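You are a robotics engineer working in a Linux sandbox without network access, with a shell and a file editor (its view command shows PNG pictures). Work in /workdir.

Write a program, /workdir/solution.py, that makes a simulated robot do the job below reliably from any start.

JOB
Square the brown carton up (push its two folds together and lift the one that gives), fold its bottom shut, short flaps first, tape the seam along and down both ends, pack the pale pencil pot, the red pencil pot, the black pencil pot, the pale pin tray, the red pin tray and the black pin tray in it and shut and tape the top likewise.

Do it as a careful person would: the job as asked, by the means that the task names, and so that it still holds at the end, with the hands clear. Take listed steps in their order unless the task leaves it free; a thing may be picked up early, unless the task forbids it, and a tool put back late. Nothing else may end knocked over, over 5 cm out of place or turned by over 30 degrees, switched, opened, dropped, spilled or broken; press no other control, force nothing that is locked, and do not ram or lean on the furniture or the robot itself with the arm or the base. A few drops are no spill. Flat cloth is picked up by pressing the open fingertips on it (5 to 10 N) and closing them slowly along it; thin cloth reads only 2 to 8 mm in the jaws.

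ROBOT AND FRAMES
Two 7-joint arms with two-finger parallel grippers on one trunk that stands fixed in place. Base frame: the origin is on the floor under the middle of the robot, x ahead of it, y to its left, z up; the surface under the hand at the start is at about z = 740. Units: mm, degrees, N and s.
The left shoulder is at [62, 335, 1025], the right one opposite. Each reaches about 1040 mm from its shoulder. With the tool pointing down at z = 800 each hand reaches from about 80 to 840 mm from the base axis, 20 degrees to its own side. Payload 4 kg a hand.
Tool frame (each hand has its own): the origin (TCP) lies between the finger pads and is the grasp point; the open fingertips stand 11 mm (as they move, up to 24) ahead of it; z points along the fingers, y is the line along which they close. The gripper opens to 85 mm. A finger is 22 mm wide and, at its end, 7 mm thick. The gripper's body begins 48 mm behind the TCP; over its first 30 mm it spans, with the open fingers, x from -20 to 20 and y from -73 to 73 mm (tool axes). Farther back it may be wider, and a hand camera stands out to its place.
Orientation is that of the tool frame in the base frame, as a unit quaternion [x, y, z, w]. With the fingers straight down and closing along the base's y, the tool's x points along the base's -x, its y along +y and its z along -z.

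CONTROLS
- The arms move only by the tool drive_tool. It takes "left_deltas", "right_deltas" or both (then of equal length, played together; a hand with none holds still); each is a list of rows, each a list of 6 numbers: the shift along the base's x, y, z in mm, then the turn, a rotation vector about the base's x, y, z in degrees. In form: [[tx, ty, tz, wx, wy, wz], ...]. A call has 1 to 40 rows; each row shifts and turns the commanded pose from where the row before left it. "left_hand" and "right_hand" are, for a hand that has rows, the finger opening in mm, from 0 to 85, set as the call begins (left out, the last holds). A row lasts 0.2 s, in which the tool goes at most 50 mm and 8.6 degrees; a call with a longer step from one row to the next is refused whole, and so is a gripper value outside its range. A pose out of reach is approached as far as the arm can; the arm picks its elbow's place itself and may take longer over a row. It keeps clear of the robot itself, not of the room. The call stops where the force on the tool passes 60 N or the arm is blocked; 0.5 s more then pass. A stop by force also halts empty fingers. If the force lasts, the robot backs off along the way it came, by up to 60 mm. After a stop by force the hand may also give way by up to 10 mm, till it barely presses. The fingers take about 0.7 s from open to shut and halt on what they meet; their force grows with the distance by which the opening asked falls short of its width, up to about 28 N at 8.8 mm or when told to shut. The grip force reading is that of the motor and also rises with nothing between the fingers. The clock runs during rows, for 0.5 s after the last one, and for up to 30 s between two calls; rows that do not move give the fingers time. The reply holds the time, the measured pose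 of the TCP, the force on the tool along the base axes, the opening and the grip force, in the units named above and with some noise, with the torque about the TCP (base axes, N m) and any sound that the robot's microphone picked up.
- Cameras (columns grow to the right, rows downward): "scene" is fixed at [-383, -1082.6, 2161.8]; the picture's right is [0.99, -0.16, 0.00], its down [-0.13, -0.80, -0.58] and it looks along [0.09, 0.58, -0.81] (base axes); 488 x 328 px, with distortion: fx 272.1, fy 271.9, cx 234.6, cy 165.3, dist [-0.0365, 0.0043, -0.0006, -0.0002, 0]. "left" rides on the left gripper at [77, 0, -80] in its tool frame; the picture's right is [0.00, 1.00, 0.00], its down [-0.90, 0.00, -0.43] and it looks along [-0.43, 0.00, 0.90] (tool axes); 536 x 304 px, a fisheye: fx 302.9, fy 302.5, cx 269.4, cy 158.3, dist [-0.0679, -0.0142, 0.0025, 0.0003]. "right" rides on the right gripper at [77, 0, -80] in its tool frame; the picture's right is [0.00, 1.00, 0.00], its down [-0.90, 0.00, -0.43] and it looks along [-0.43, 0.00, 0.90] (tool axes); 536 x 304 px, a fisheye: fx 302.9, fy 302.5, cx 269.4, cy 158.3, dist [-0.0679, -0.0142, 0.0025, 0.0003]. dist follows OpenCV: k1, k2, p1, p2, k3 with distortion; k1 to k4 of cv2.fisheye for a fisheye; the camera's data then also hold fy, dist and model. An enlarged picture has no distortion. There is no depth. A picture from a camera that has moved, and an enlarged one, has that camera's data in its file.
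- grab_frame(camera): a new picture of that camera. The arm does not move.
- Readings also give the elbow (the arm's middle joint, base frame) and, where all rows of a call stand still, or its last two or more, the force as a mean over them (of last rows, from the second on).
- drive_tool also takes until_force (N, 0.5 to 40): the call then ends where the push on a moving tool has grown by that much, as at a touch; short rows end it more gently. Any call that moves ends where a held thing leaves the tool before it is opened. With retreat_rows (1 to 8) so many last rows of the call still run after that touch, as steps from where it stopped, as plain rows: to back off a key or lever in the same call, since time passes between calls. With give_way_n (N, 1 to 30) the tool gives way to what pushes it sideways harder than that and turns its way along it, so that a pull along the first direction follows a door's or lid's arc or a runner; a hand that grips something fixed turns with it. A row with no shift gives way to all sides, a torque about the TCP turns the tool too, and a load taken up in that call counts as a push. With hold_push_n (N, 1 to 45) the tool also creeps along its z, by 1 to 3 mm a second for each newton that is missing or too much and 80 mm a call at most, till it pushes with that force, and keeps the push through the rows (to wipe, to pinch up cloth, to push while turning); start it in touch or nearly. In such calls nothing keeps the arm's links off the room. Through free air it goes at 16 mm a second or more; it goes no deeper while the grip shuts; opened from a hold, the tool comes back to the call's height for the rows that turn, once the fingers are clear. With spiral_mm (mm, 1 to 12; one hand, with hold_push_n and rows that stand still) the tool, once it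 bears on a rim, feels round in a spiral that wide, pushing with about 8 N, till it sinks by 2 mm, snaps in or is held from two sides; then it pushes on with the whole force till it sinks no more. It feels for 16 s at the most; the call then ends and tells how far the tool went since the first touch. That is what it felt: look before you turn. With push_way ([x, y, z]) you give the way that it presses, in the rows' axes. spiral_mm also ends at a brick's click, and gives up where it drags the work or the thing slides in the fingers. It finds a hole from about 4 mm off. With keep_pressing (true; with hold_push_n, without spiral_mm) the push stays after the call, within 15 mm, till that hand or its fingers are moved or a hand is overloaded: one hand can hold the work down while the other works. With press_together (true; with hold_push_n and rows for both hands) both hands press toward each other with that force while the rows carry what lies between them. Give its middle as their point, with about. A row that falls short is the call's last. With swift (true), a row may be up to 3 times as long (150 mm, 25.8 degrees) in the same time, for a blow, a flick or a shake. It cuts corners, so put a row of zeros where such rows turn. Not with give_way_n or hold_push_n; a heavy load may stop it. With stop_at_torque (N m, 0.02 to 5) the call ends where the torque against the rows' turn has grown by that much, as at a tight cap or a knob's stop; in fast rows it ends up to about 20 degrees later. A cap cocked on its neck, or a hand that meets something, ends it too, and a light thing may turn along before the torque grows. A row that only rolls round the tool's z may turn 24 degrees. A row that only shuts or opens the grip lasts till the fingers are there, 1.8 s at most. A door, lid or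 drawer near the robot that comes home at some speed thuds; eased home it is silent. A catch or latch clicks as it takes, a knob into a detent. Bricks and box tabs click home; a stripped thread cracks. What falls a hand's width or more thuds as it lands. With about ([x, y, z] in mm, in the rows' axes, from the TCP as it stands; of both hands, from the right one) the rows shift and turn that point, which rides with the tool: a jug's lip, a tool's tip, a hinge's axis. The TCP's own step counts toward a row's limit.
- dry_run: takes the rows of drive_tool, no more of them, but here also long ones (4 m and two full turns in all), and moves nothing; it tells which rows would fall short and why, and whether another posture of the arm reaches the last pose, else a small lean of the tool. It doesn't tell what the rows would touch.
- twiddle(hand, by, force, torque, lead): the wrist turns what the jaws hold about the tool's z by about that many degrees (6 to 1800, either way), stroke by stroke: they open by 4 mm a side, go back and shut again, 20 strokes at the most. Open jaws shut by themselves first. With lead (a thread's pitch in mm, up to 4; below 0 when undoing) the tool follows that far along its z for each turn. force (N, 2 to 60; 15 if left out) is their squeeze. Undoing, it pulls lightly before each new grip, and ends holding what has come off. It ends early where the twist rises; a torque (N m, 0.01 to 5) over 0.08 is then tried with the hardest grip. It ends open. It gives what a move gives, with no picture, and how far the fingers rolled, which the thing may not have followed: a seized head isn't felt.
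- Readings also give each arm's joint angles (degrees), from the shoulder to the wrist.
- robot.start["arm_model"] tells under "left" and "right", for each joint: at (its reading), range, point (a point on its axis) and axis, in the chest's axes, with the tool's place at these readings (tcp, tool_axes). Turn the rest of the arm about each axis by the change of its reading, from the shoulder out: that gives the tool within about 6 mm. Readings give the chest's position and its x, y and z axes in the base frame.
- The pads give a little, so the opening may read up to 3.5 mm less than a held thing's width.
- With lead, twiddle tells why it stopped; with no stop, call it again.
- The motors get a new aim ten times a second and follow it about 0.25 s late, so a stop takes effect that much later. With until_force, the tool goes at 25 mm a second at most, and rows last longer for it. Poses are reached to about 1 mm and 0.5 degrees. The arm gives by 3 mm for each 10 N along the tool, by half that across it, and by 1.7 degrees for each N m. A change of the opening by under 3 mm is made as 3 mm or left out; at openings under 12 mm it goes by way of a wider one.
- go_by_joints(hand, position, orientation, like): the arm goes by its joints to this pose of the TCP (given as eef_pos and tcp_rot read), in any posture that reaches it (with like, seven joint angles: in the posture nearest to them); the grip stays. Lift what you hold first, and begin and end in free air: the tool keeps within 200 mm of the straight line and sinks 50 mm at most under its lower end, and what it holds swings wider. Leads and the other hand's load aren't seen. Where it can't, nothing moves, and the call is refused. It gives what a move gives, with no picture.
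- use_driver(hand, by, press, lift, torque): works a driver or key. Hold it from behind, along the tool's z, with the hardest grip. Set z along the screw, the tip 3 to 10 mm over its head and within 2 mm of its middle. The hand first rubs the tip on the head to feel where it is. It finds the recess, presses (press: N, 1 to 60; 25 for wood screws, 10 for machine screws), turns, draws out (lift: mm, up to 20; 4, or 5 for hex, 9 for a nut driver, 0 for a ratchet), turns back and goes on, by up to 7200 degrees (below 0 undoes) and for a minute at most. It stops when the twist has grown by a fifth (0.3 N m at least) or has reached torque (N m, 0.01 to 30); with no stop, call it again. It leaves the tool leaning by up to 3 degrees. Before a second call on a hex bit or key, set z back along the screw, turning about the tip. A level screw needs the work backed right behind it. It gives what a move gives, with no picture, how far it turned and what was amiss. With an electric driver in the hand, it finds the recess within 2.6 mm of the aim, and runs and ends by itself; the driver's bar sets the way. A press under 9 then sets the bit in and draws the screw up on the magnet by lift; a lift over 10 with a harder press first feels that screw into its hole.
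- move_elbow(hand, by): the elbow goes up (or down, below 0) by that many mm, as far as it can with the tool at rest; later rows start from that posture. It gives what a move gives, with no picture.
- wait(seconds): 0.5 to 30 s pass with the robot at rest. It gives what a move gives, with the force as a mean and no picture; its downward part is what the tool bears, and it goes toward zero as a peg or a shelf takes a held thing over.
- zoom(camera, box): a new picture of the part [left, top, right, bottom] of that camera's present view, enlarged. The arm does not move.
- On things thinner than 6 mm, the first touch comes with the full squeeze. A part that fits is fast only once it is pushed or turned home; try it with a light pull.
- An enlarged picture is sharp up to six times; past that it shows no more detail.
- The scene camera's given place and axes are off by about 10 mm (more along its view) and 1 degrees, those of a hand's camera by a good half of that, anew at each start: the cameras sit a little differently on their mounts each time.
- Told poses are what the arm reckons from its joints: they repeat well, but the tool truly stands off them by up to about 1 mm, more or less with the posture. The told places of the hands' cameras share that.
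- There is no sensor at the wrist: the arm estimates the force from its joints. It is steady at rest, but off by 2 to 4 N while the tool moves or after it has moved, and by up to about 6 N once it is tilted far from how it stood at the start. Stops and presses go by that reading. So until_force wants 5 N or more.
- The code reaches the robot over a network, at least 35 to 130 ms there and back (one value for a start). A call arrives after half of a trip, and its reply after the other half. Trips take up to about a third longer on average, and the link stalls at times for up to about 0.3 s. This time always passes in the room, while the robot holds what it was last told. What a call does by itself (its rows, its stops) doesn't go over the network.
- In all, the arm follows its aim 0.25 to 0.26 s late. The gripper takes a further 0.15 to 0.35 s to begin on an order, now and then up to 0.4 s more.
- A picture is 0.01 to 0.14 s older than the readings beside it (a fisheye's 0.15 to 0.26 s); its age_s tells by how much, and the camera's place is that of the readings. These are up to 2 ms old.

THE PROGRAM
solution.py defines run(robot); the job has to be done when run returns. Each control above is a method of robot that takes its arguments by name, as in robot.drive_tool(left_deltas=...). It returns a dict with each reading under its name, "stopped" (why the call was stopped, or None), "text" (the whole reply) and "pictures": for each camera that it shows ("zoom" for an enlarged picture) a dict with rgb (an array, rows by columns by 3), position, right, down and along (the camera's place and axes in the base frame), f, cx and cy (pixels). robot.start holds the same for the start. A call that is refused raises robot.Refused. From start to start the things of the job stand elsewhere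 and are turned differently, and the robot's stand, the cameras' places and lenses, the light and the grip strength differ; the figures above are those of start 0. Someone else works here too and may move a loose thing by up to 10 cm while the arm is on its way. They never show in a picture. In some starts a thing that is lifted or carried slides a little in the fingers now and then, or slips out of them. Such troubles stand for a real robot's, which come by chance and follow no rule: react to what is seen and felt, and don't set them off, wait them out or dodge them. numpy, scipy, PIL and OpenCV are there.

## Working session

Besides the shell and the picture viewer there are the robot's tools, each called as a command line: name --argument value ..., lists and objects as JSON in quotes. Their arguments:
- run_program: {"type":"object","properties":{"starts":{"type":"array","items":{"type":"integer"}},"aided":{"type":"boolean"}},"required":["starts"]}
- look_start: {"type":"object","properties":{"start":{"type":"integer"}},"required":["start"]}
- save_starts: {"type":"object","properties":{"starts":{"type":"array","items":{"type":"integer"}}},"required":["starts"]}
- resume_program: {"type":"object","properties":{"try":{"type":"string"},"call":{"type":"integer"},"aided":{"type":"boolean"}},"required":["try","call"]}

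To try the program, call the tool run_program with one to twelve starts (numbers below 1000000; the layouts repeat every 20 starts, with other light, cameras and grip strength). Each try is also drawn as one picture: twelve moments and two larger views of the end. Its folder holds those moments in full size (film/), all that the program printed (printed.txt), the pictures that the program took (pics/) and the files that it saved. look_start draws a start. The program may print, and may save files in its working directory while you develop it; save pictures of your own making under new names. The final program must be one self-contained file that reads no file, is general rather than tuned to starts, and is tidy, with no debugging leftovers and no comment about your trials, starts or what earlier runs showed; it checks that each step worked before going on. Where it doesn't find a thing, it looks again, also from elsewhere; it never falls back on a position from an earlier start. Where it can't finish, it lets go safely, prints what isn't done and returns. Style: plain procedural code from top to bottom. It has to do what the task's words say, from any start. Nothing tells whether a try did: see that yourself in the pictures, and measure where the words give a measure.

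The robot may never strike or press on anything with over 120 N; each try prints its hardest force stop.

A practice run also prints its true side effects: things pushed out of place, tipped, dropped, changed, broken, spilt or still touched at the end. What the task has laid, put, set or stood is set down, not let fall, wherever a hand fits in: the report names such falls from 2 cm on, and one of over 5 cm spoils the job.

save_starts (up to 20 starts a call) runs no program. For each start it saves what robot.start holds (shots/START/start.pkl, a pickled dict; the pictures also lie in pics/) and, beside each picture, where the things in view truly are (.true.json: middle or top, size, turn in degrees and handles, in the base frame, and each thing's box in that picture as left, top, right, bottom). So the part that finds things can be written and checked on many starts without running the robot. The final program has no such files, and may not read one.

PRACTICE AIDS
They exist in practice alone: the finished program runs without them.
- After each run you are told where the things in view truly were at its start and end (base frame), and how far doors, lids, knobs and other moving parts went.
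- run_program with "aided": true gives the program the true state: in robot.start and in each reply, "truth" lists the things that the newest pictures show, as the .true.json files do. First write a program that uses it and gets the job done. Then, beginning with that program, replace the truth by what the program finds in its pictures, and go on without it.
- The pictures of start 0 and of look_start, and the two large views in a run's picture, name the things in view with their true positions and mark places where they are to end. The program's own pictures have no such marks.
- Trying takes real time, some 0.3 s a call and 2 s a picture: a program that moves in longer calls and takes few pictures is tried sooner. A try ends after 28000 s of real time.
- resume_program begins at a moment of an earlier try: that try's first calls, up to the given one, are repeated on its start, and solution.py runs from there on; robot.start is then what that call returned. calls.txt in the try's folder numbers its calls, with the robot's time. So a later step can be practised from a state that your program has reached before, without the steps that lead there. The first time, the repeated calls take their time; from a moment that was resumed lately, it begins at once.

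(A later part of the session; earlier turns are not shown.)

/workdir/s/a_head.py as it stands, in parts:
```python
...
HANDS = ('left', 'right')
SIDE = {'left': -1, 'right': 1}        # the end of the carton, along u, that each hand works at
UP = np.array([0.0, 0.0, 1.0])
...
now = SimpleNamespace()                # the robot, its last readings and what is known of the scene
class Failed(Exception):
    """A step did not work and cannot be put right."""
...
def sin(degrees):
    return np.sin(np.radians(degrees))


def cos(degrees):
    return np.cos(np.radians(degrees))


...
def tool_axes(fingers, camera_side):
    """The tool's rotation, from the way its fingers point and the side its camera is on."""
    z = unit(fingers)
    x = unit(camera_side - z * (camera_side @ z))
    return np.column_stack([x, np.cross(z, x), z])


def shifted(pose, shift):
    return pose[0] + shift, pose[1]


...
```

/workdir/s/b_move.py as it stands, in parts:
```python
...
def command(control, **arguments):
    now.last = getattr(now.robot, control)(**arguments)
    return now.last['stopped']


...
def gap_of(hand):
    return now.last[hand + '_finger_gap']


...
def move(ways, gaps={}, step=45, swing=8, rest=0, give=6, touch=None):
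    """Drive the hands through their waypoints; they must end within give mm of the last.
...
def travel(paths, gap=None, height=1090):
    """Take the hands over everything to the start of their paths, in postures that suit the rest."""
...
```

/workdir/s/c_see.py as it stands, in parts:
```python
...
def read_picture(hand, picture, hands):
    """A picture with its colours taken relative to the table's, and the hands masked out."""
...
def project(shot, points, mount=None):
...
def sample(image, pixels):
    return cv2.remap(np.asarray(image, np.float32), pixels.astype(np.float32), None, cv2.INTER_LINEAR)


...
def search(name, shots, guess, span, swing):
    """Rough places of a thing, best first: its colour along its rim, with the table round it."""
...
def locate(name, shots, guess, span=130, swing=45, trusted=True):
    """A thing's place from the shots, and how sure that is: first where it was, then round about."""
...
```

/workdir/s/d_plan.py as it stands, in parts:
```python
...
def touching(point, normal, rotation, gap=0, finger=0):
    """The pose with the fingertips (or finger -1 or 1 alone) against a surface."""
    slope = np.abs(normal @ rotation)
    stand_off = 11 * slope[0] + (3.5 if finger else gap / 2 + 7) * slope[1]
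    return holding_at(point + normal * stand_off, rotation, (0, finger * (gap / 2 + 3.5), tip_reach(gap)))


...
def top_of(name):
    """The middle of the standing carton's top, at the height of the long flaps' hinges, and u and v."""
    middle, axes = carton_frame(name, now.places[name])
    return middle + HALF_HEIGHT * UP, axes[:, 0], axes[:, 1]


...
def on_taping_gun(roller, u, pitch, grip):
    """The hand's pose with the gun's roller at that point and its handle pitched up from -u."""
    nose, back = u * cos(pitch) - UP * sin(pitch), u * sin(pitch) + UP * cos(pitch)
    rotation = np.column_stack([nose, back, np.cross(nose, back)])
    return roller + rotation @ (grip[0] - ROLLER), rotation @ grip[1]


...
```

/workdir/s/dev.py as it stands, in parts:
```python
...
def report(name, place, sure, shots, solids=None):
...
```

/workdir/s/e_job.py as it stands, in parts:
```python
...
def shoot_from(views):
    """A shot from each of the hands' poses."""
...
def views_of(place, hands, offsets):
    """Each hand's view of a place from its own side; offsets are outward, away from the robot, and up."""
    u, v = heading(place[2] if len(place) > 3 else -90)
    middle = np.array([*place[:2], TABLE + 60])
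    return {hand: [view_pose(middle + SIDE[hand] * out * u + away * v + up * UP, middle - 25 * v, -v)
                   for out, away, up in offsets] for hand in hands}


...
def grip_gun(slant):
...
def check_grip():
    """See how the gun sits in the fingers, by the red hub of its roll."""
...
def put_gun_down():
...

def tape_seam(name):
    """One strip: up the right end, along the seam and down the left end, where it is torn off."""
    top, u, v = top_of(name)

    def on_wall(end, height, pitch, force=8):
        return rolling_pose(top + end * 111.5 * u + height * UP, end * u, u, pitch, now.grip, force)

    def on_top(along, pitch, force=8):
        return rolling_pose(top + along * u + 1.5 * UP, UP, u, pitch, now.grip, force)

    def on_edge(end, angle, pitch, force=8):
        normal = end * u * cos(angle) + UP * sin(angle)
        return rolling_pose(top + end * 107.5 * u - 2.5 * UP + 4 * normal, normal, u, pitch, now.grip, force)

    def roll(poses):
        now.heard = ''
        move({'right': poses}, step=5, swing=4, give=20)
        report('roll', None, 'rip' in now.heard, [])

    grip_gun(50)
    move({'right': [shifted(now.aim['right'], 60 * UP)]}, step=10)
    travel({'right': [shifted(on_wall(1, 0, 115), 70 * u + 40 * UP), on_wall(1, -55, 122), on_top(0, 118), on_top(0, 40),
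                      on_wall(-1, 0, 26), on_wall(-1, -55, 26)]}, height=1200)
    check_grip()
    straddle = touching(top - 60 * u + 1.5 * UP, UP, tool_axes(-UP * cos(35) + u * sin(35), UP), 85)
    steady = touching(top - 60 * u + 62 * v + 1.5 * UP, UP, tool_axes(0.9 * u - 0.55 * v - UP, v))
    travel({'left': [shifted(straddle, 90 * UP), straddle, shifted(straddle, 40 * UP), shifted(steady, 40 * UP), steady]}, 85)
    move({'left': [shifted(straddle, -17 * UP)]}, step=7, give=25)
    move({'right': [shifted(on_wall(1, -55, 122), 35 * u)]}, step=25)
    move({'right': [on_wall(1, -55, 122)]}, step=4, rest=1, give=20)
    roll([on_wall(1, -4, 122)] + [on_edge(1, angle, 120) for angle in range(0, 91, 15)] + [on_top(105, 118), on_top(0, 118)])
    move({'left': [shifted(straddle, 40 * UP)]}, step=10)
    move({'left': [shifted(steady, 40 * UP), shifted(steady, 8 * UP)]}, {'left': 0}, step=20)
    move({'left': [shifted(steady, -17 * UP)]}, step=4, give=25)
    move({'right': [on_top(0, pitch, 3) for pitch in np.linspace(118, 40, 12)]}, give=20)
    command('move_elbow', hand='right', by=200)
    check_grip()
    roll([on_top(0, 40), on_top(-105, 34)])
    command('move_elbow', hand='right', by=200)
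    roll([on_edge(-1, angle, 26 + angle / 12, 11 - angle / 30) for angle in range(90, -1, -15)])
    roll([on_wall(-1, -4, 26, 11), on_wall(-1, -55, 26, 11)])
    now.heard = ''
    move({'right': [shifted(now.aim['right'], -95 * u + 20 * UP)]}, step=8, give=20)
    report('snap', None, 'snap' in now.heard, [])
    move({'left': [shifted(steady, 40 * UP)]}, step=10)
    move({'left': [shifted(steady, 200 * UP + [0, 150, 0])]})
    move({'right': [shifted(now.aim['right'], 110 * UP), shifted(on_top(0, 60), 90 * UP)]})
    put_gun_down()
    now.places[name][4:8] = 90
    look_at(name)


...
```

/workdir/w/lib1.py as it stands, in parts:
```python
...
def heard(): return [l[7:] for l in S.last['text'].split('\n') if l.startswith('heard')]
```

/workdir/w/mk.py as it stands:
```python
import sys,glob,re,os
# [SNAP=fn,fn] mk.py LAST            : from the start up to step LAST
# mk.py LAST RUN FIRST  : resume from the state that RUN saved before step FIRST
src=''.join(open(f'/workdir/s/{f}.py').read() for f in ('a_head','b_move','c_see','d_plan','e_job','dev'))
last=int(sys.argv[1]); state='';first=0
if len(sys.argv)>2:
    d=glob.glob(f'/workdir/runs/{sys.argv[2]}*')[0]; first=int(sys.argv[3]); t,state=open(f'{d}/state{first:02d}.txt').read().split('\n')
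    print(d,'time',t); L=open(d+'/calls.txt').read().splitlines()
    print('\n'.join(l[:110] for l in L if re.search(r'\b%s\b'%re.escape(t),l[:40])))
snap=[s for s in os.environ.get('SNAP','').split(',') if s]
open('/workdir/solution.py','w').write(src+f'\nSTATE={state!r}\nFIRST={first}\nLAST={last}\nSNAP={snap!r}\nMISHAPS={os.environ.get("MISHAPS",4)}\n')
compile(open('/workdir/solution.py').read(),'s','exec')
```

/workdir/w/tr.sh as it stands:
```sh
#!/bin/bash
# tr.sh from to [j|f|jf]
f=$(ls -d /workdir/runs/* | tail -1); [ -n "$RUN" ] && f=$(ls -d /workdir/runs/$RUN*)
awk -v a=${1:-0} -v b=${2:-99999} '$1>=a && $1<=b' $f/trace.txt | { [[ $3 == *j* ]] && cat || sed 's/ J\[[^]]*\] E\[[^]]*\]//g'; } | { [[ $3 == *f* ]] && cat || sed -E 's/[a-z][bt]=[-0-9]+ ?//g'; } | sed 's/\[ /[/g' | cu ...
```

```bash
cd /workdir; RUN=061_start2 w/tr.sh 200 330 j | head -40; ls runs/057_start1 runs/058_start1 | grep -v png | grep -v pkl; grep -n "tape" runs/058_start1/log.txt runs/057_start1/log.txt | head
```

```text
202.6 fold_flaps:38 L[418 -176 997] F[-1 -2 2] g0 J[30 29 -24 91 -11 32 -141] E[238 236 1394] R[469 -430 1004] F[-1 0 0] g85 J[-32 27 -8 84 -15 83 39] E[219 -435 1400] |lw=88 [342 -352 869] y-79 t90
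209.8 fold_flaps:39 L[432 -250 938] F[0 -4 3] g0 J[39 40 -20 82 -7 28 -146] E[273 165 1348] R[450 -332 921] F[1 0 5] g86 J[-5 20 -6 108 2 52 10] E[201 -348 1421] |lw=89 [341 -347 869] y-79 t90
213.7 fold_long:2 L[325 -273 1044] F[1 -1 2] g0 J[40 32 -37 81 19 39 -89] E[232 196 1385] |lw=89 [341 -348 869] y-79 t90
215.4 fold_long:3 L[325 -273 1018] F[0 0 6] g0 J[40 33 -35 84 20 34 -90] E[235 191 1381] |lw=89 [341 -348 869] y-79 t90
222.1 fold_long:4 L[392 -260 938] F[1 -1 10] g0 J[34 41 -35 87 22 25 -84] E[289 181 1345] |lw=89 [339 -349 869] y-79 t90
224.2 fold_long:2 R[513 -365 1030] F[0 1 0] g85 J[-8 21 -4 84 1 76 15] E[209 -356 1418] |lw=89 [339 -349 869] y-79 t90
226.0 fold_long:3 R[514 -364 1008] F[-1 1 10] g86 J[-8 22 -4 87 1 71 15] E[213 -356 1416] |lw=89 [339 -349 869] y-79 t90
232.5 fold_long:4 R[451 -377 928] F[-6 0 20] g86 J[-10 19 -4 107 1 54 17] E[195 -360 1422] |lw=89 [343 -348 869] y-79 t90
234.7 fold_flaps:43 L[390 -260 1022] F[1 -1 -1] g0 J[33 36 -38 79 18 38 -81] E[269 203 1367] R[450 -377 1008] F[0 1 -2] g85 J[-10 14 -4 98 1 68 18] E[158 -353 1433] |lw=89 [332 -348 869] y-80 t90
235.8 shoot_from:2 L[389 -260 1090] F[1 -1 1] g0 J[32 34 -42 70 17 49 -81] E[259 211 1376] R[450 -377 1088] F[1 0 0] g85 J[-10 11 -4 86 0 83 18] E[139 -350 1438] |lw=89 [332 -348 869] y-80 t90
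237.8 shoot_from:2 L[329 -192 1106] F[2 0 0] g85 J[59 20 -23 84 42 57 -115] E[138 212 1421] R[394 -507 1105] F[0 0 -1] g85 J[-46 13 12 92 -37 92 68] E[123 -405 1434] |lw=89 [332 -348 869] y-80 t90
238.7 shoot_from:5 L[329 -192 1106] F[2 0 0] g85 J[59 20 -24 84 42 57 -115] E[138 212 1421] R[394 -507 1105] F[0 1 -1] g85 J[-46 13 12 92 -37 92 68] E[123 -404 1434] |lw=89 [332 -348 869] y-80 t90
240.1 come_near:4 R[394 -507 1105] F[0 1 -1] g85 J[-46 13 12 92 -37 92 68] E[123 -405 1434] |lw=89 [332 -348 869] y-80 t90
243.3 come_near:4 R[390 -765 851] F[-1 -1 -2] g45 J[-73 47 9 99 -71 63 141] E[147 -628 1309] |lw=89 [332 -348 869] y-80 t90
245.5 grip_gun:7 R[452 -754 809] F[-2 -1 1] g45 J[-67 53 7 98 -77 57 143] E[187 -640 1279] |lw=89 [332 -348 869] y-80 t90
248.5 grip_gun:10 R[452 -755 770] F[-1 -1 2] g45 J[-67 57 6 96 -79 56 146] E[192 -659 1251] |lw=89 [332 -348 869] y-80 t90
251.1 take:3 R[452 -756 770] F[-2 0 1] g22 J[-67 57 6 96 -79 55 146] E[193 -659 1251] |lw=89 [332 -348 869] y-80 t90
253.1 tape_seam:20 R[452 -755 830] F[0 0 -6] g22 J[-67 50 7 97 -75 58 139] E[183 -631 1292] |lw=89 [332 -348 869] y-80 t90 [498 -728 829] y11 t1
255.6 tape_seam:21 R[452 -755 1199] F[1 0 -5] g22 J[-63 26 14 66 -56 87 89] E[137 -496 1404] |lw=89 [332 -348 869] y-80 t90 [498 -728 1198] y11 t1
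262.1 tape_seam:21 R[461 -623 1115] F[1 0 -5] g22 J[-90 77 -128 78 54 91 174] E[44 -739 1125] |lw=89 [332 -348 869] y-80 t90 [461 -618 1064] y102 t89
263.0 tape_seam:26 L[329 -192 1106] F[1 0 2] g85 J[59 20 -23 84 42 57 -115] E[138 212 1421] |lw=89 [332 -348 869] y-80 t90 [462 -618 1064] y103 t89
266.6 tape_seam:26 L[403 -268 1022] F[0 -3 1] g85 J[25 45 -58 75 39 44 -2] E[329 215 1328] |lw=89 [332 -348 869] y-80 t90 [462 -618 1063] y103 t89
270.4 tape_seam:27 L[403 -270 930] F[0 1 21] g88 J[27 49 -50 84 44 30 -7] E[342 195 1307] |lw=89 [332 -348 869] y-80 t90 [461 -618 1064] y103 t89
271.9 tape_seam:28 R[456 -608 1005] F[0 -1 -5] g22 J[-93 90 -123 90 57 84 172] E[21 -749 1028] |lw=89 [332 -348 869] y-80 t90 [456 -596 954] y101 t89
274.5 tape_seam:29 R[450 -580 1007] F[2 -11 -4] g22 J[-94 90 -124 98 59 81 167] E[12 -748 1034] |lw=89 [332 -348 869] y-80 t90 [450 -571 955] y101 t90
283.4 tape_seam:30 R[449 -514 1095] F[0 -1 -4] g22 J[-95 75 -131 108 61 75 151] E[11 -733 1136] |lw=90 [330 -318 869] y-81 t90 [453 -516 1050] y101 t88 heard: rip, rip, rip STOP stopped in row 40 (right hand): the arm was blocked; the com
284.8 withdraw:6 L[410 -266 960] F[0 -1 0] g85 J[26 47 -52 82 42 34 -5] E[335 205 1318] R[450 -514 1125] F[-1 0 -6] g22 J[-94 72 -133 103 59 77 152] E[16 -728 1156] |lw=90 [329 -318 869] y-81 t90 [454 -515 1076] y94 t91
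286.6 withdraw:7 L[410 -266 1103] F[0 -2 1] g85 J[26 41 -60 65 34 55 3] E[308 219 1346] R[450 -515 1125] F[-1 0 -6] g22 J[-94 72 -133 103 59 77 152] E[16 -728 1156] |lw=90 [329 -318 869] y-81 t90 [454 -516 1076] y94 t90
287.4 stand_by:4 L[410 -266 1102] F[0 -2 1] g85 J[26 41 -60 65 34 55 3] E[309 219 1346] |lw=90 [329 -318 869] y-81 t90 [454 -516 1076] y94 t90
293.4 stand_by:4 L[349 702 1113] F[0 0 0] g85 J[-70 23 -29 68 12 90 43] E[111 485 1413] |[329 -318 869] y-81 t90 [454 -516 1076] y94 t91
294.8 withdraw:6 L[348 702 1144] F[-1 0 -1] g85 J[-68 23 -28 62 12 96 44] E[114 484 1413] R[450 -514 1155] F[0 0 -5] g22 J[-93 70 -134 99 56 79 153] E[21 -721 1176] |[329 -318 869] y-81 t90 [454 -515 1106] y94 t90
295.6 withdraw:7 L[348 702 1144] F[-1 -1 -1] g85 J[-68 23 -28 62 12 96 44] E[114 484 1412] R[450 -514 1155] F[0 0 -5] g22 J[-93 70 -134 99 56 79 153] E[21 -721 1176] |[329 -318 869] y-81 t90 [454 -515 1106] y94 t91
296.3 stand_by:4 L[348 702 1144] F[-1 0 0] g85 J[-68 23 -28 62 12 96 44] E[114 484 1413] |[329 -318 869] y-81 t90 [454 -515 1106] y94 t91
297.5 stand_by:4 L[348 702 1113] F[-1 1 2] g85 J[-70 23 -30 68 12 90 43] E[109 486 1412] |[329 -318 869] y-81 t90 [454 -516 1106] y94 t91
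298.8 withdraw:6 L[349 702 1144] F[-1 1 -2] g85 J[-69 24 -30 62 12 96 43] E[113 486 1412] R[450 -514 1185] F[-1 -1 -6] g22 J[-93 67 -136 94 54 82 154] E[26 -713 1196] |[329 -318 869] y-81 t90 [454 -516 1136] y94 t90 heard: snap
299.6 withdraw:7 L[349 702 1144] F[-1 1 -1] g85 J[-69 24 -30 62 12 96 43] E[113 487 1412] R[450 -515 1185] F[-2 -1 -6] g22 J[-93 67 -136 94 54 82 154] E[26 -713 1196] |[329 -318 869] y-81 t90 [454 -516 1136] y94 t91
300.4 stand_by:4 L[349 702 1144] F[-1 1 -1] g85 J[-69 24 -30 62 12 96 43] E[113 487 1412] |[329 -318 869] y-81 t90 [454 -516 1136] y94 t91
301.5 stand_by:4 L[348 702 1113] F[-1 0 1] g85 J[-70 23 -30 68 12 90 43] E[110 485 1413] |[329 -318 869] y-81 t90 [454 -516 1136] y94 t91
302.9 withdraw:6 L[348 702 1144] F[0 0 0] g85 J[-69 23 -29 62 12 96 43] E[113 486 1412] R[450 -514 1215] F[-1 0 -6] g22 J[-92 64 -137 89 53 84 155] E[32 -704 1216] |[329 -318 869] y-81 t90 [454 -515 1167] y94 t91
303.6 withdraw:7 L[348 702 1143] F[-1 0 0] g85 J[-69 23 -29 62 12 96 43] E[113 486 1412] R[450 -514 1215] F[-1 0 -6] g22 J[-92 64 -137 89 53 84 155] E[32 -704 1216] |[329 -318 869] y-81 t90 [454 -515 1166] y94 t91
runs/057_start1:
calls.txt
film
log.txt
pics
printed.txt
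solution.py
trace.txt

runs/058_start1:
calls.txt
film
log.txt
pics
printed.txt
solution.py
state05.txt
state06.txt
state07.txt
state08.txt
trace.txt
runs/058_start1/log.txt:5:5 tape its bottom t 223.4
runs/058_start1/log.txt:6:  228 tape gun [ 547.9 -689.1   35.1] 0.92 err [2.9 0.9 1.1]
runs/058_start1/log.txt:15:  325 tape gun [ 545.8 -693.9   35.6] 0.96 err [1.8 0.1 0.6]
```

```bash
cd /workdir; sed -n 1,20p runs/058_start1/log.txt | cut -c1-200; RUN=058_start1 w/tr.sh 236 320 j | cut -c1-230
```

```text
4 fold its bottom shut t 168.2
  206 fold  0.00 F [3.  1.1 9. ] [-0.5 -2.4  4.1]
  217 fold  0.00 F [ 3.1 -0.3  7.7] [-1.9 -0.7 15.3]
  223 inverted carton [ 421 -335  -81    1   88   88   50   53    1    0    3    1] 0.96 err [0.2 1.3 0. ] lb=88 rb=88 fb=52 bb=46 rt=-0 lw=89
5 tape its bottom t 223.4
  228 tape gun [ 547.9 -689.1   35.1] 0.92 err [2.9 0.9 1.1]
  248 grip [-1.8 -0.1  6.2  0.2  1.  -0.4] 1.00 true centre [-3.4 -0.4  5. ] handle [-3.8  0.3  5.5]
  271 roll  1.00 F [-0.3  1.6 20.1] [ 1.6 -3.3 -0.9]
  283 grip [-1.3 -0.3  0.8 -0.2  0.5 -0.9] 1.00 true centre [-4.5 -1.   6.1] handle [-5.4  1.3  6.4]
  290 roll  1.00 F [-2.1  3.8 18. ] [ 1.8 -2.5  4.9]
  294 roll  0.00 F [-2.2  3.6 18.1] [ 0.9  2.8 -6.7]
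  297 roll  0.00 F [-1.9  3.3 18.1] [ 2.   2.9 -6.1]
  300 snap  1.00 F [-1.7  3.2 18.1] [ 1.1 -1.1 -8.4]
  318 grip [-0.8  0.1 -1.2 -0.3  0.7  0.6] 1.00 true centre [-6.1  0.3  4.3] handle [-6.7  0.7  5.7]
  325 tape gun [ 545.8 -693.9   35.6] 0.96 err [1.8 0.1 0.6]
  331 inverted carton [ 423 -336  -81    1   90   90   85   85    0    0    3    0] 0.96 err [ 0.8 -0.   0. ] rb=90 lb=90 fb=90 bb=90 rt=-0 lw=89
6 stand it upright t 331.1
  397 lying carton [ 460 -380  -90   -1    0    0    0   -4   90   90   90   90] 0.96 err [ 2.   0.9 -0.5] fb=90 lb=90 rb=90 bb=90 ft=0 lt=0 rt=-0 lw=89
  441 upright carton [ 425 -379  -91   -1    0    1    1    2   90   90   90   90] 0.94 err [1.7 0.1 0. ] rb=90 rt=-0 lt=0 bt=1 ft=0 lw=89
7 open its top t 441.4
236.4 tape_seam:20 R[516 -732 830] F[2 -1 -8] g22 J[-67 60 -5 72 -50 68 127] E[199 -665 1238] |lw=89 [339 -347 869] y-82 t90 [545 -690 828] y35 t1
239.0 tape_seam:21 R[516 -732 1199] F[2 -1 -6] g22 J[-66 44 -6 33 -47 104 85] E[174 -599 1328] |lw=89 [339 -347 869] y-82 t90 [545 -690 1197] y35 t1
243.3 change_posture:3 R[503 -705 1259] F[1 -3 -8] g22 J[-68 52 3 44 -91 117 146] E[179 -640 1284] |lw=89 [339 -347 869] y-82 t90 [504 -654 1266] y81 t62
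248.5 tape_seam:21 R[462 -624 1118] F[2 -2 -4] g22 J[-90 76 -128 78 54 91 174] E[44 -738 1128] |lw=89 [339 -347 869] y-82 t90 [464 -619 1067] y101 t89
249.6 tape_seam:26 L[333 -192 1106] F[2 -2 1] g85 J[78 18 5 86 29 50 -104] E[92 205 1425] |lw=89 [339 -347 869] y-82 t90 [464 -619 1067] y101 t89
253.2 tape_seam:26 L[411 -270 1024] F[0 0 2] g85 J[33 39 -38 73 13 41 17] E[285 194 1354] |lw=89 [339 -347 869] y-82 t90 [464 -619 1067] y101 t89
257.1 tape_seam:27 L[412 -272 932] F[-1 1 21] g88 J[33 44 -34 82 16 26 17] E[307 175 1328] |lw=89 [339 -347 869] y-82 t90 [463 -619 1067] y101 t89
258.6 tape_seam:28 R[454 -611 1010] F[1 0 -7] g22 J[-94 90 -124 91 58 84 172] E[15 -749 1027] |lw=89 [339 -347 869] y-82 t90 [455 -600 960] y98 t90
261.2 tape_seam:29 R[448 -583 1010] F[4 -12 -6] g22 J[-96 90 -124 98 59 80 167] E[4 -747 1034] |lw=89 [340 -347 869] y-82 t90 [450 -574 960] y97 t90
269.8 tape_seam:30 R[432 -470 1079] F[2 -3 0] g22 J[-94 78 -129 109 54 73 149] E[14 -739 1114] |lw=89 [340 -347 869] y-82 t90 [434 -461 1029] y99 t90 heard: rip, rip, rip, rip, rip, rip
271.0 tape_seam:30 R[430 -456 1079] F[2 -3 -1] g22 J[-94 78 -129 111 54 71 147] E[15 -738 1121] |lw=89 [340 -347 869] y-82 t90 [432 -447 1029] y99 t90 heard: rip
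272.8 tape_seam:31 L[411 -270 950] F[1 0 1] g85 J[33 43 -35 80 15 31 17] E[302 180 1334] |lw=89 [340 -347 869] y-82 t90 [432 -447 1029] y99 t90 STOP stopped in row 4 (left hand): the held thing left the tool;
274.0 tape_seam:31 L[411 -270 974] F[0 -1 0] g85 J[33 42 -36 78 14 34 17] E[296 186 1342] |lw=89 [340 -347 869] y-82 t90 [432 -447 1029] y99 t90
277.4 tape_seam:32 L[481 -250 950] F[0 0 2] g0 J[23 58 -33 57 -20 57 -30] E[387 196 1254] |lw=89 [340 -347 869] y-82 t90 [432 -447 1029] y99 t90
279.4 tape_seam:33 L[482 -250 940] F[-3 5 19] g0 J[23 58 -33 58 -21 56 -28] E[391 198 1250] |lw=89 [342 -346 869] y-82 t90 [432 -447 1029] y99 t90
282.4 tape_seam:34 R[393 -211 1079] F[0 0 -3] g22 J[-85 -8 -144 124 61 69 114] E[37 -266 1440] |lw=89 [342 -346 869] y-82 t90 [403 -258 1061] y-81 t90
283.3 tape_seam:35 R[393 -211 1080] F[0 1 -2] g22 J[-85 -8 -144 124 62 69 114] E[37 -267 1441] |lw=89 [342 -346 869] y-82 t90 [403 -258 1061] y-81 t90
289.6 tape_seam:37 R[375 -94 1062] F[2 -2 5] g22 J[-82 -28 -148 108 52 75 118] E[17 -136 1396] |lw=89 [342 -346 869] y-82 t90 [386 -143 1050] y-81 t90 heard: rip, rip, rip
290.9 tape_seam:38 R[375 -94 1062] F[2 -1 4] g22 J[-91 -26 -160 108 55 79 115] E[45 -144 1402] |lw=89 [342 -346 869] y-82 t90 [386 -142 1050] y-81 t90
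294.1 tape_seam:39 R[371 -64 1032] F[1 3 -7] g22 J[-84 -36 -151 104 50 76 118] E[16 -85 1364] |lw=89 [342 -347 869] y-82 t90 [382 -114 1024] y-81 t89
297.1 tape_seam:40 R[370 -64 980] F[2 3 -6] g22 J[-88 -41 -158 106 52 74 110] E[34 -55 1343] |lw=89 [342 -347 869] y-82 t90 [381 -114 972] y-81 t89
300.3 tape_seam:42 R[356 28 999] F[1 -1 -8] g22 J[-90 -46 -164 86 49 87 118] E[43 -25 1315] |lw=89 [342 -347 869] y-82 t90 [367 -21 992] y-81 t89 heard: snap
302.1 tape_seam:44 L[480 -250 982] F[1 -2 0] g0 J[24 55 -32 55 -21 61 -32] E[377 196 1267] |lw=89 [341 -347 869] y-82 t90 [367 -21 992] y-81 t89
303.9 tape_seam:45 L[480 -100 1143] F[0 -1 2] g0 J[7 39 -37 57 -23 79 -33] E[321 304 1354] |lw=89 [341 -347 869] y-82 t90 [367 -21 992] y-81 t89
306.7 tape_seam:46 R[402 -271 1203] F[0 1 -7] g22 J[-81 23 -146 110 61 86 130] E[68 -490 1414] |lw=89 [341 -347 869] y-82 t90 [411 -308 1169] y-81 t90
307.5 put_gun_down:2 R[401 -271 1203] F[0 0 -8] g22 J[-81 22 -146 110 61 86 130] E[67 -488 1415] |lw=89 [341 -347 869] y-82 t90 [410 -308 1169] y-81 t90
312.0 change_posture:3 R[458 -503 1242] F[2 0 -5] g22 J[-71 35 -86 50 20 109 110] E[127 -558 1372] |lw=89 [341 -347 869] y-82 t90 [439 -469 1208] y96 t38
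315.4 change_posture:3 R[514 -734 1200] F[1 -2 -7] g22 J[-73 46 -34 32 -24 99 78] E[143 -619 1320] |lw=89 [341 -347 869] y-82 t90 [544 -693 1197] y34 t1
317.8 put_gun_down:2 R[515 -734 887] F[1 -2 -6] g22 J[-80 58 -33 72 -24 61 107] E[117 -682 1248] |lw=89 [341 -347 869] y-82 t90 [544 -692 884] y34 t0
319.6 put_gun_down:5 R[514 -734 792] F[1 -1 -5] g22 J[-79 68 -32 72 -22 54 113] E[126 -712 1189] |lw=89 [341 -347 869] y-82 t90 [544 -693 787] y34 t2
```

View /workdir/runs/061_start0/v012_grip.png

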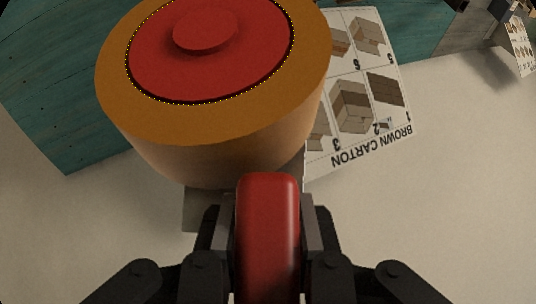

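```bash
cd /workdir; cp -r s s_bak2; python3 - <<'EOF'
import re
def sub(f,a,b):
    s=open(f).read(); assert s.count(a)==1,(f,a,s.count(a)); open(f,'w').write(s.replace(a,b))
def subfn(f,name,new):
    s=open(f).read(); m=re.search(r'^def %s\(.*?(?=^\S)'%name,s[0:]+'\nX',re.S|re.M)
    i=s.index('def %s('%name); m=re.search(r'\n\n\n(?=\S)',s[i:]); j=i+m.start() if m else len(s.rstrip('\n'))
    open(f,'w').write(s[:i]+new.strip('\n')+s[j:])
open('w/ed.py','w').write('''import re
def F(f): return '/workdir/s/'+{'a':'a_head','b':'b_move','c':'c_see','d':'d_plan','e':'e_job','v':'dev'}[f]+'.py'
def sub(f,a,b):
    s=open(F(f)).read(); assert s.count(a)==1,(f,a,s.count(a)); open(F(f),'w').write(s.replace(a,b))
def subfn(f,name,new):
    s=open(F(f)).read(); i=s.index('\\ndef %s('%name)+1; m=re.search(r'\\n\\n\\n(?=\\S)',s[i:]); j=i+m.start() if m else len(s.rstrip('\\n'))
    new=new.strip('\\n')
    open(F(f),'w').write(s[:i]+new+s[j:] if new else s[:i]+s[j+3:])
''')
EOF
cat > w/e1.py <<'EOF'
from ed import *
subfn('d','rolling_pose','''
def rolling_pose(point, normal, u, pitch, grip, force):
    """The hand's pose that presses the roller on the point, allowing for how the arm and the grip give."""
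    lever = on_taping_gun(0, u, pitch, grip)[0] / 145
    give = force * (0.35 * normal + np.cross(np.cross(lever, normal), lever))
    return on_taping_gun(point + 12 * normal - give, u, pitch, grip)
''')
subfn('e','tape_seam','''
def tape_seam(name):
    """One strip: up the right end, along the seam and down the left end, where it is torn off."""
    top, u, v = top_of(name)

    def on_wall(end, height, force, stand_off=0):
        point = top + end * (111.5 + stand_off) * u + height * UP
        return rolling_pose(point, end * u, u, 122 if end > 0 else 26, now.grip, force)

    def on_top(along, pitch, force, stand_off=0):
        return rolling_pose(top + along * u + (2.5 + stand_off) * UP, UP, u, pitch, now.grip, force)

    def roll(*poses, step=5):
        now.heard = ''
        move({'right': poses}, step=step, swing=4, rest=2, give=20)
        report('roll', None, now.heard.count('rip'), [])
        if gap_of('right') > 28:
            raise Failed('the tape gun has twisted in the fingers')

    grip_gun(50)
    move({'right': [shifted(now.aim['right'], 60 * UP)]}, step=10)
    travel({'right': [on_wall(1, 40, 0, 70), on_wall(1, -60, 7), on_top(0, 118, 8), on_top(0, 40, 8),
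                      on_wall(-1, 0, 9), on_wall(-1, -60, 9)]}, height=1200)
    check_grip()
    straddle = touching(top - 60 * u + 1.5 * UP, UP, tool_axes(-UP * cos(35) + u * sin(35), UP), 85)
    steady = touching(top - 60 * u + 62 * v + 1.5 * UP, UP, tool_axes(0.9 * u - 0.55 * v - UP, v))
    travel({'left': [shifted(straddle, 90 * UP), straddle, shifted(straddle, 40 * UP), shifted(steady, 40 * UP), steady]}, 85)
    move({'left': [shifted(straddle, -17 * UP)]}, step=7, give=25)
    move({'right': [on_wall(1, -60, 0, 20)]}, step=25)
    roll(on_wall(1, -60, 0, 4))
    roll(on_wall(1, -60, 7), step=3)
    roll(on_wall(1, -6, 7))
    roll(on_top(110, 120, 0, 5), on_top(104, 118, 0, 5), step=3)
    roll(on_top(104, 118, 8), step=3)
    roll(on_top(0, 118, 8))
    move({'left': [shifted(straddle, 40 * UP)]}, step=10)
    move({'left': [shifted(steady, 40 * UP), shifted(steady, 8 * UP)]}, {'left': 0}, step=20)
    move({'left': [shifted(steady, -17 * UP)]}, step=4, give=25)
    roll(*[on_top(0, pitch, 2) for pitch in np.linspace(118, 40, 12)], step=45)
    command('move_elbow', hand='right', by=200)
    check_grip()
    roll(on_top(0, 40, 8))
    roll(on_top(-106, 32, 8))
    command('move_elbow', hand='right', by=200)
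    roll(on_wall(-1, 6, 0, 4), on_wall(-1, 0, 0, 4), step=3)
    roll(on_wall(-1, -8, 9), step=3)
    roll(on_wall(-1, -60, 9))
    roll(on_wall(-1, -40, 0, 95), step=8)
    report('snap', None, 'snap' in now.heard, [])
    move({'left': [shifted(steady, 40 * UP)]}, step=10)
    move({'left': [shifted(steady, 200 * UP + [0, 150, 0])]})
    move({'right': [shifted(now.aim['right'], 110 * UP), on_top(0, 60, 0, 90)]})
    put_gun_down()
    now.places[name][4:8] = 90
    shots = shoot_from(views_of(now.places[name], HANDS, [(300, -30, 350)]))
    report(name, *locate(name, shots, now.places[name]), shots)
''')
EOF
cd w; python3 e1.py; cd ..; MISHAPS=1 python3 w/mk.py 6 061_start0 5
```

```text
/workdir/runs/061_start0 time 219.8
78 219.8 s drive_tool
```

resume_program --try "061_start0" --call 78 --aided true

```text
start 0: the program ran to its end; ended at 346 s after 63 calls; force stops 0; side effects: none; picture: runs/062_start0/film.png
truly, at the start (base frame, mm): brown carton middle [473.0, -307.0, 742.0], turned -105.0 degrees; pale pencil pot middle [357.0, 175.0, 775.0], turned 55.0 degrees; brown carton inside top [432.0, -296.0, 823.0], turned -105.0 degrees; red pencil pot middle [357.0, 45.0, 775.0], turned -108.0 degrees; black pencil pot middle [603.0, 117.0, 775.0], turned -4.0 degrees; pale pin tray middle [345.0, -67.0, 757.0], turned -99.0 degrees; red pin tray middle [484.0, -78.0, 757.0], turned -170.0 degrees; black pin tray middle [511.0, 44.0, 757.0], turned -16.0 degrees; brown carton left wall middle [481.0, -278.0, 748.0], turned to 2.0 degrees (shut 90.0, open 0.0); brown carton left bottom flap middle [399.0, -256.0, 748.0], turned to 0.0 degrees (shut 90.0, open 0.0); brown carton front bottom flap middle [387.0, -284.0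, 742.0], turned to 0.0 degrees (shut 90.0, open 0.0); brown carton back wall middle [431.0, -462.0, 751.0], turned to 178.0 degrees (shut 90.0, open 0.0); brown carton back bottom flap middle [345.0, -438.0, 751.0], turned to 0.0 degrees (shut 90.0, open 0.0); brown carton left top flap middle [563.0, -301.0, 748.0], turned to 0.0 degrees (shut 90.0, open 0.0); brown carton front top flap middle [558.0, -331.0, 742.0], turned to 0.0 degrees (shut 90.0, open 0.0); brown carton back top flap middle [516.0, -485.0, 751.0], turned to 0.0 degrees (shut 90.0, open 0.0)
truly, at the end (base frame, mm): brown carton middle [338.0, -347.0, 869.0], turned -83.0 degrees; pale pencil pot middle [357.0, 175.0, 775.0], turned 55.0 degrees; brown carton inside top [419.0, -337.0, 911.0], turned -83.0 degrees; red pencil pot middle [357.0, 45.0, 775.0], turned -108.0 degrees; black pencil pot middle [603.0, 117.0, 775.0], turned -4.0 degrees; pale pin tray middle [345.0, -67.0, 757.0], turned -99.0 degrees; red pin tray middle [484.0, -78.0, 757.0], turned -170.0 degrees; black pin tray middle [511.0, 44.0, 757.0], turned -16.0 degrees; brown carton right bottom flap middle [429.0, -409.0, 913.0], turned to 89.9 degrees (shut 90.0, open 0.0); brown carton left bottom flap middle [410.0, -268.0, 913.0], turned to 89.9 degrees (shut 90.0, open 0.0); brown carton right wall middle [434.0, -449.0, 869.0], turned to 88.7 degrees (shut 90.0, open 0.0); brown carton left wall middle [406.0, -227.0, 869.0], turned to 88.7 degrees (shut 90.0, open 0.0); brown carton front bottom flap middle [379.0, -342.0, 917.0], turned to 90.1 degrees (shut 90.0, open 0.0); brown carton back bottom flap middle [461.0, -335.0, 917.0], turned to 90.1 degrees (shut 90.0, open 0.0); brown carton right top flap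 middle [433.0, -449.0, 784.0], turned to -0.0 degrees (shut 90.0, open 0.0); brown carton left top flap middle [406.0, -227.0, 784.0], turned to 0.0 degrees (shut 90.0, open 0.0)
truly, parts that move: brown carton left wall turns from 90 (shut) to 0 (open) degrees: 2 at the start, 2 to 134.2 on the way, 88.7 at the end; brown carton left bottom flap turns from 90 (shut) to 0 (open) degrees: 0 at the start, 0 to 93.6 on the way, 89.9 at the end; brown carton front bottom flap turns from 90 (shut) to 0 (open) degrees: 0 at the start, 0 to 90.4 on the way, 90.1 at the end; brown carton back wall turns from 90 (shut) to 0 (open) degrees: 178 at the start, 45.8 to 178 on the way, 91.3 at the end; brown carton back bottom flap turns from 90 (shut) to 0 (open) degrees: 0 at the start, -3.4 to 90.3 on the way, 90.1 at the end; brown carton left top flap turns from 90 (shut) to 0 (open) degrees: 0 at the start, 0 to 0 on the way, 0 at the end; brown carton front top flap turns from 90 (shut) to 0 (open) degrees: 0 at the start, -0.5 to 1.9 on the way, 0.6 at the end; brown carton back top flap turns from 90 (shut) to 0 (open) degrees: 0 at the start, -0.7 to 3 on the way, 1.5 at the end
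```

```bash
cd /workdir; cat runs/062_start0/log.txt | cut -c1-170; w/tr.sh 250 318 | grep -v " L\[" | cut -c1-200; ls runs/062_start0/*.png
```

```text
5 tape its bottom t 219.8
  224 tape gun [ 487.2 -698.9   23.8] 0.93 err [-0.8  1.1  0.8]
  226 tape gun [ 487.6 -699.6   24.3] 0.89 err [-0.4  0.4  1.3]
  242 grip [ 1.9  0.1  0.8  0.3 -0.3  0.3] 1.00 true centre [0.7 0.4 0.7] handle [ 0.5  0.3 -0.5]
  254 roll  0.00 F [ 2.9  3.2 20.3] [ 0.4  0.5 -5. ]
  256 roll  0.00 F [ 2.9  3.6 20.5] [ 0.6 -7.6 -7.7]
  259 roll  2.00 F [ 3.   3.9 20.5] [ 0.8 -5.3 -7.2]
  263 roll  1.00 F [ 3.2  3.1 20.2] [ 1.   1.1 -5.7]
  265 roll  0.00 F [ 3.3  2.7 20. ] [-1.1 -1.4  3.3]
  270 roll  3.00 F [ 3.4  2.8 20. ] [ 0.9 -0.9  4. ]
  283 roll  0.00 F [-0.8  2.2 18.5] [-1.1  0.3 -2.3]
  284 grip [ 0.3 -0.2 -0.2 -0.1  0.8 -0.7] 1.00 true centre [ 0.9 -0.5  0.1] handle [ 0.5 -0.6 -0.9]
  286 roll  1.00 F [-0.4  1.9 18.2] [-2.1 -1.2  5.5]
  292 roll  3.00 F [-0.3  1.8 18.2] [ 0.2 -1.7  4.6]
  297 roll  0.00 F [-0.4  1.2 17.8] [-1.8  0.6 -6.2]
  299 roll  0.00 F [-0.2  0.8 17.7] [-2.7  4.2 -5.1]
  302 roll  0.00 F [-0.2  0.7 17.7] [-2.4  2.8 -4.6]
  305 roll  0.00 F [-0.2  0.8 17.6] [-1.1 -1.  -4.7]
  305 snap  1.00 F [-0.2  0.8 17.6] [-1.1 -1.  -4.7]
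  332 grip [-2.4 -0.1 -0.1 -0.3  1.3 -0.4] 1.00 true centre [-0.  -0.7  0.2] handle [0.4 0.4 0.4]
  340 tape gun [ 489.6 -699.6   24.3] 0.88 err [-0.4  1.4  1.3]
  346 inverted carton [ 420 -336  -83    1   90   90   75   69    1    0    2    2] 0.91 err [-0.5  2.3  0. ] lb=90 fb=90 bb=90 rb=90 rt=-0 lt=0 lw=89
252.3 tape_seam:27 R[446 -608 1000] F[1 1 -5] g22 |lw=89 [337 -347 869] y-83 t90 [448 -597 949] y99 t89
254.0 tape_seam:28 R[446 -591 1000] F[0 0 -5] g22 |lw=89 [337 -347 869] y-83 t90 [447 -580 950] y99 t89
255.9 tape_seam:29 R[444 -583 1007] F[1 -8 -8] g22 |lw=89 [338 -346 869] y-83 t90 [446 -575 956] y99 t89
259.1 tape_seam:30 R[444 -583 1060] F[1 -5 -7] g22 |lw=89 [338 -346 869] y-83 t90 [445 -575 1009] y100 t89 heard: rip, rip
262.6 tape_seam:31 R[442 -558 1088] F[1 1 -6] g22 |lw=89 [338 -346 869] y-83 t90 [444 -551 1037] y100 t89 heard: rip
264.6 tape_seam:32 R[442 -566 1079] F[-1 -1 3] g22 |lw=89 [338 -346 869] y-83 t90 [443 -556 1028] y100 t89
269.8 tape_seam:33 R[430 -463 1079] F[1 -1 4] g22 |lw=89 [338 -346 869] y-83 t90 [430 -453 1028] y100 t89 heard: rip, rip, rip
283.4 tape_seam:37 R[399 -214 1081] F[-1 0 -2] g22 |lw=89 [340 -346 869] y-83 t90 [407 -261 1062] y-85 t90
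284.2 tape_seam:38 R[399 -214 1081] F[-1 0 -2] g22 |lw=89 [340 -346 869] y-83 t90 [407 -261 1062] y-85 t90
285.8 tape_seam:40 R[399 -209 1077] F[-2 -1 6] g22 |lw=89 [340 -346 869] y-83 t90 [407 -256 1059] y-84 t89 heard: rip
291.9 tape_seam:41 R[384 -85 1056] F[0 -2 5] g22 |lw=89 [340 -346 869] y-83 t90 [391 -134 1046] y-85 t88 heard: rip, rip, rip
293.0 tape_seam:42 R[383 -81 1051] F[-2 4 -6] g22 |lw=89 [340 -347 869] y-83 t90 [390 -130 1037] y-85 t89 heard: rip
296.8 tape_seam:43 R[380 -56 1034] F[-2 1 -6] g22 |lw=89 [340 -347 869] y-83 t90 [388 -106 1025] y-85 t90
298.7 tape_seam:44 R[381 -67 1033] F[-3 4 -5] g22 |lw=89 [340 -347 869] y-83 t90 [389 -117 1024] y-84 t90
301.9 tape_seam:45 R[382 -66 982] F[-2 3 -5] g22 |lw=89 [340 -347 869] y-83 t90 [390 -116 973] y-84 t90
305.2 tape_seam:46 R[369 27 993] F[-1 -1 -5] g22 |lw=89 [340 -347 869] y-83 t90 [377 -24 985] y-85 t90 heard: snap
311.4 tape_seam:50 R[409 -273 1202] F[0 0 -8] g22 |lw=89 [338 -347 869] y-83 t90 [415 -311 1168] y-86 t89
312.2 put_gun_down:2 R[408 -272 1202] F[1 0 -7] g22 |lw=89 [338 -347 869] y-83 t90 [414 -310 1169] y-87 t89
runs/062_start0/film.png
runs/062_start0/v001_tape_gun.png
runs/062_start0/v002_tape_gun.png
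runs/062_start0/v003_grip.png
runs/062_start0/v004_grip.png
runs/062_start0/v005_grip.png
runs/062_start0/v006_tape_gun.png
runs/062_start0/v007_inverted_carton.png
```

View /workdir/runs/062_start0/v007_inverted_carton.png

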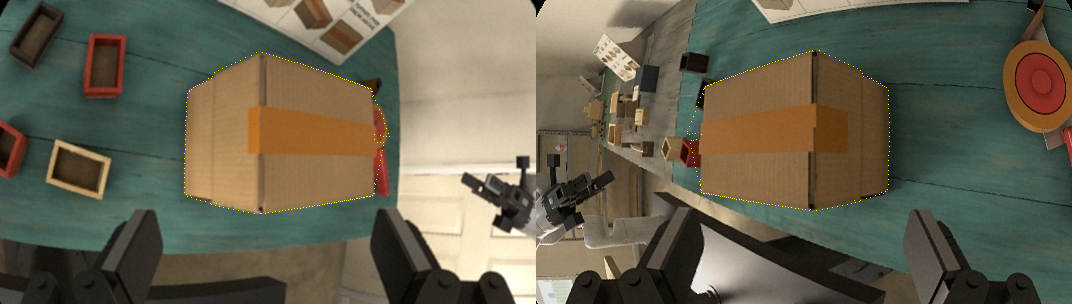

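```bash
cd /workdir; cat > w/ld.py <<'EOF'
import pickle,sys,glob
src=''.join(open(f'/workdir/s/{f}.py').read() for f in ('a_head','b_move','c_see','d_plan','e_job'))
exec(compile(src,'s','exec'))
np.set_printoptions(precision=2,suppress=True,linewidth=200)
now.held=None
def load(p):
    name,place,sh,now.mount,now.table_colour,now.truth=pickle.load(open(glob.glob('/workdir/runs/'+p+'.pkl')[0],'rb'))
    return name,place,[read_picture(*s) for s in sh]
EOF
cat > w/t1.py <<'EOF'
from ld import *
name,place,shots=load('062_start0/v007'); now.places={name:place}
top,u,v=top_of(name)
for shot in shots:
    e=SIDE[shot.hand]
    pts=np.array([top+e*a*u+1.5*UP for a in range(0,110,15)]+[top+e*112*u-d*UP for d in range(5,75,10)])
    g=pts[:,None]+np.array([-50,0,50])[:,None]*v
    print(shot.hand); print(sample(shot.yellow,project(shot,g)).T); print(sample(shot.warm,project(shot,g)).T)
EOF
cd w; python3 t1.py
```

```text
left
[[0.31 0.31 0.31 0.31 0.32 0.3  0.31 0.28 0.28 0.32 0.32 0.32 0.31 0.32 0.31]
 [0.75 0.79 0.81 0.8  0.78 0.81 0.81 0.81 1.03 0.88 0.31 0.31 0.31 0.31 0.31]
 [0.32 0.31 0.31 0.31 0.3  0.31 0.3  0.27 0.29 0.31 0.3  0.31 0.32 0.3  0.31]]
[[0.71 0.71 0.72 0.71 0.72 0.72 0.72 0.69 0.67 0.7  0.71 0.71 0.7  0.71 0.71]
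 [1.09 1.09 1.1  1.11 1.08 1.11 1.1  1.1  1.18 1.12 0.71 0.7  0.71 0.71 0.73]
 [0.73 0.72 0.72 0.73 0.71 0.72 0.71 0.7  0.71 0.72 0.71 0.72 0.71 0.71 0.71]]
right
[[0.31 0.3  0.31 0.3  0.3  0.3  0.29 0.27 0.38 0.42 0.4  0.44 0.43 0.42 0.4 ]
 [0.56 0.55 0.61 0.62 0.63 0.62 0.66 0.63 1.04 1.14 1.07 1.09 1.06 1.03 0.47]
 [0.33 0.31 0.31 0.3  0.31 0.31 0.29 0.28 0.36 0.41 0.4  0.39 0.42 0.42 0.42]]
[[0.73 0.71 0.72 0.72 0.71 0.73 0.71 0.68 0.79 0.78 0.79 0.81 0.81 0.81 0.79]
 [0.99 0.99 1.03 1.02 1.03 1.02 1.05 1.03 1.23 1.28 1.23 1.25 1.23 1.23 0.84]
 [0.73 0.73 0.73 0.72 0.73 0.73 0.72 0.7  0.78 0.79 0.81 0.81 0.8  0.8  0.81]]
```

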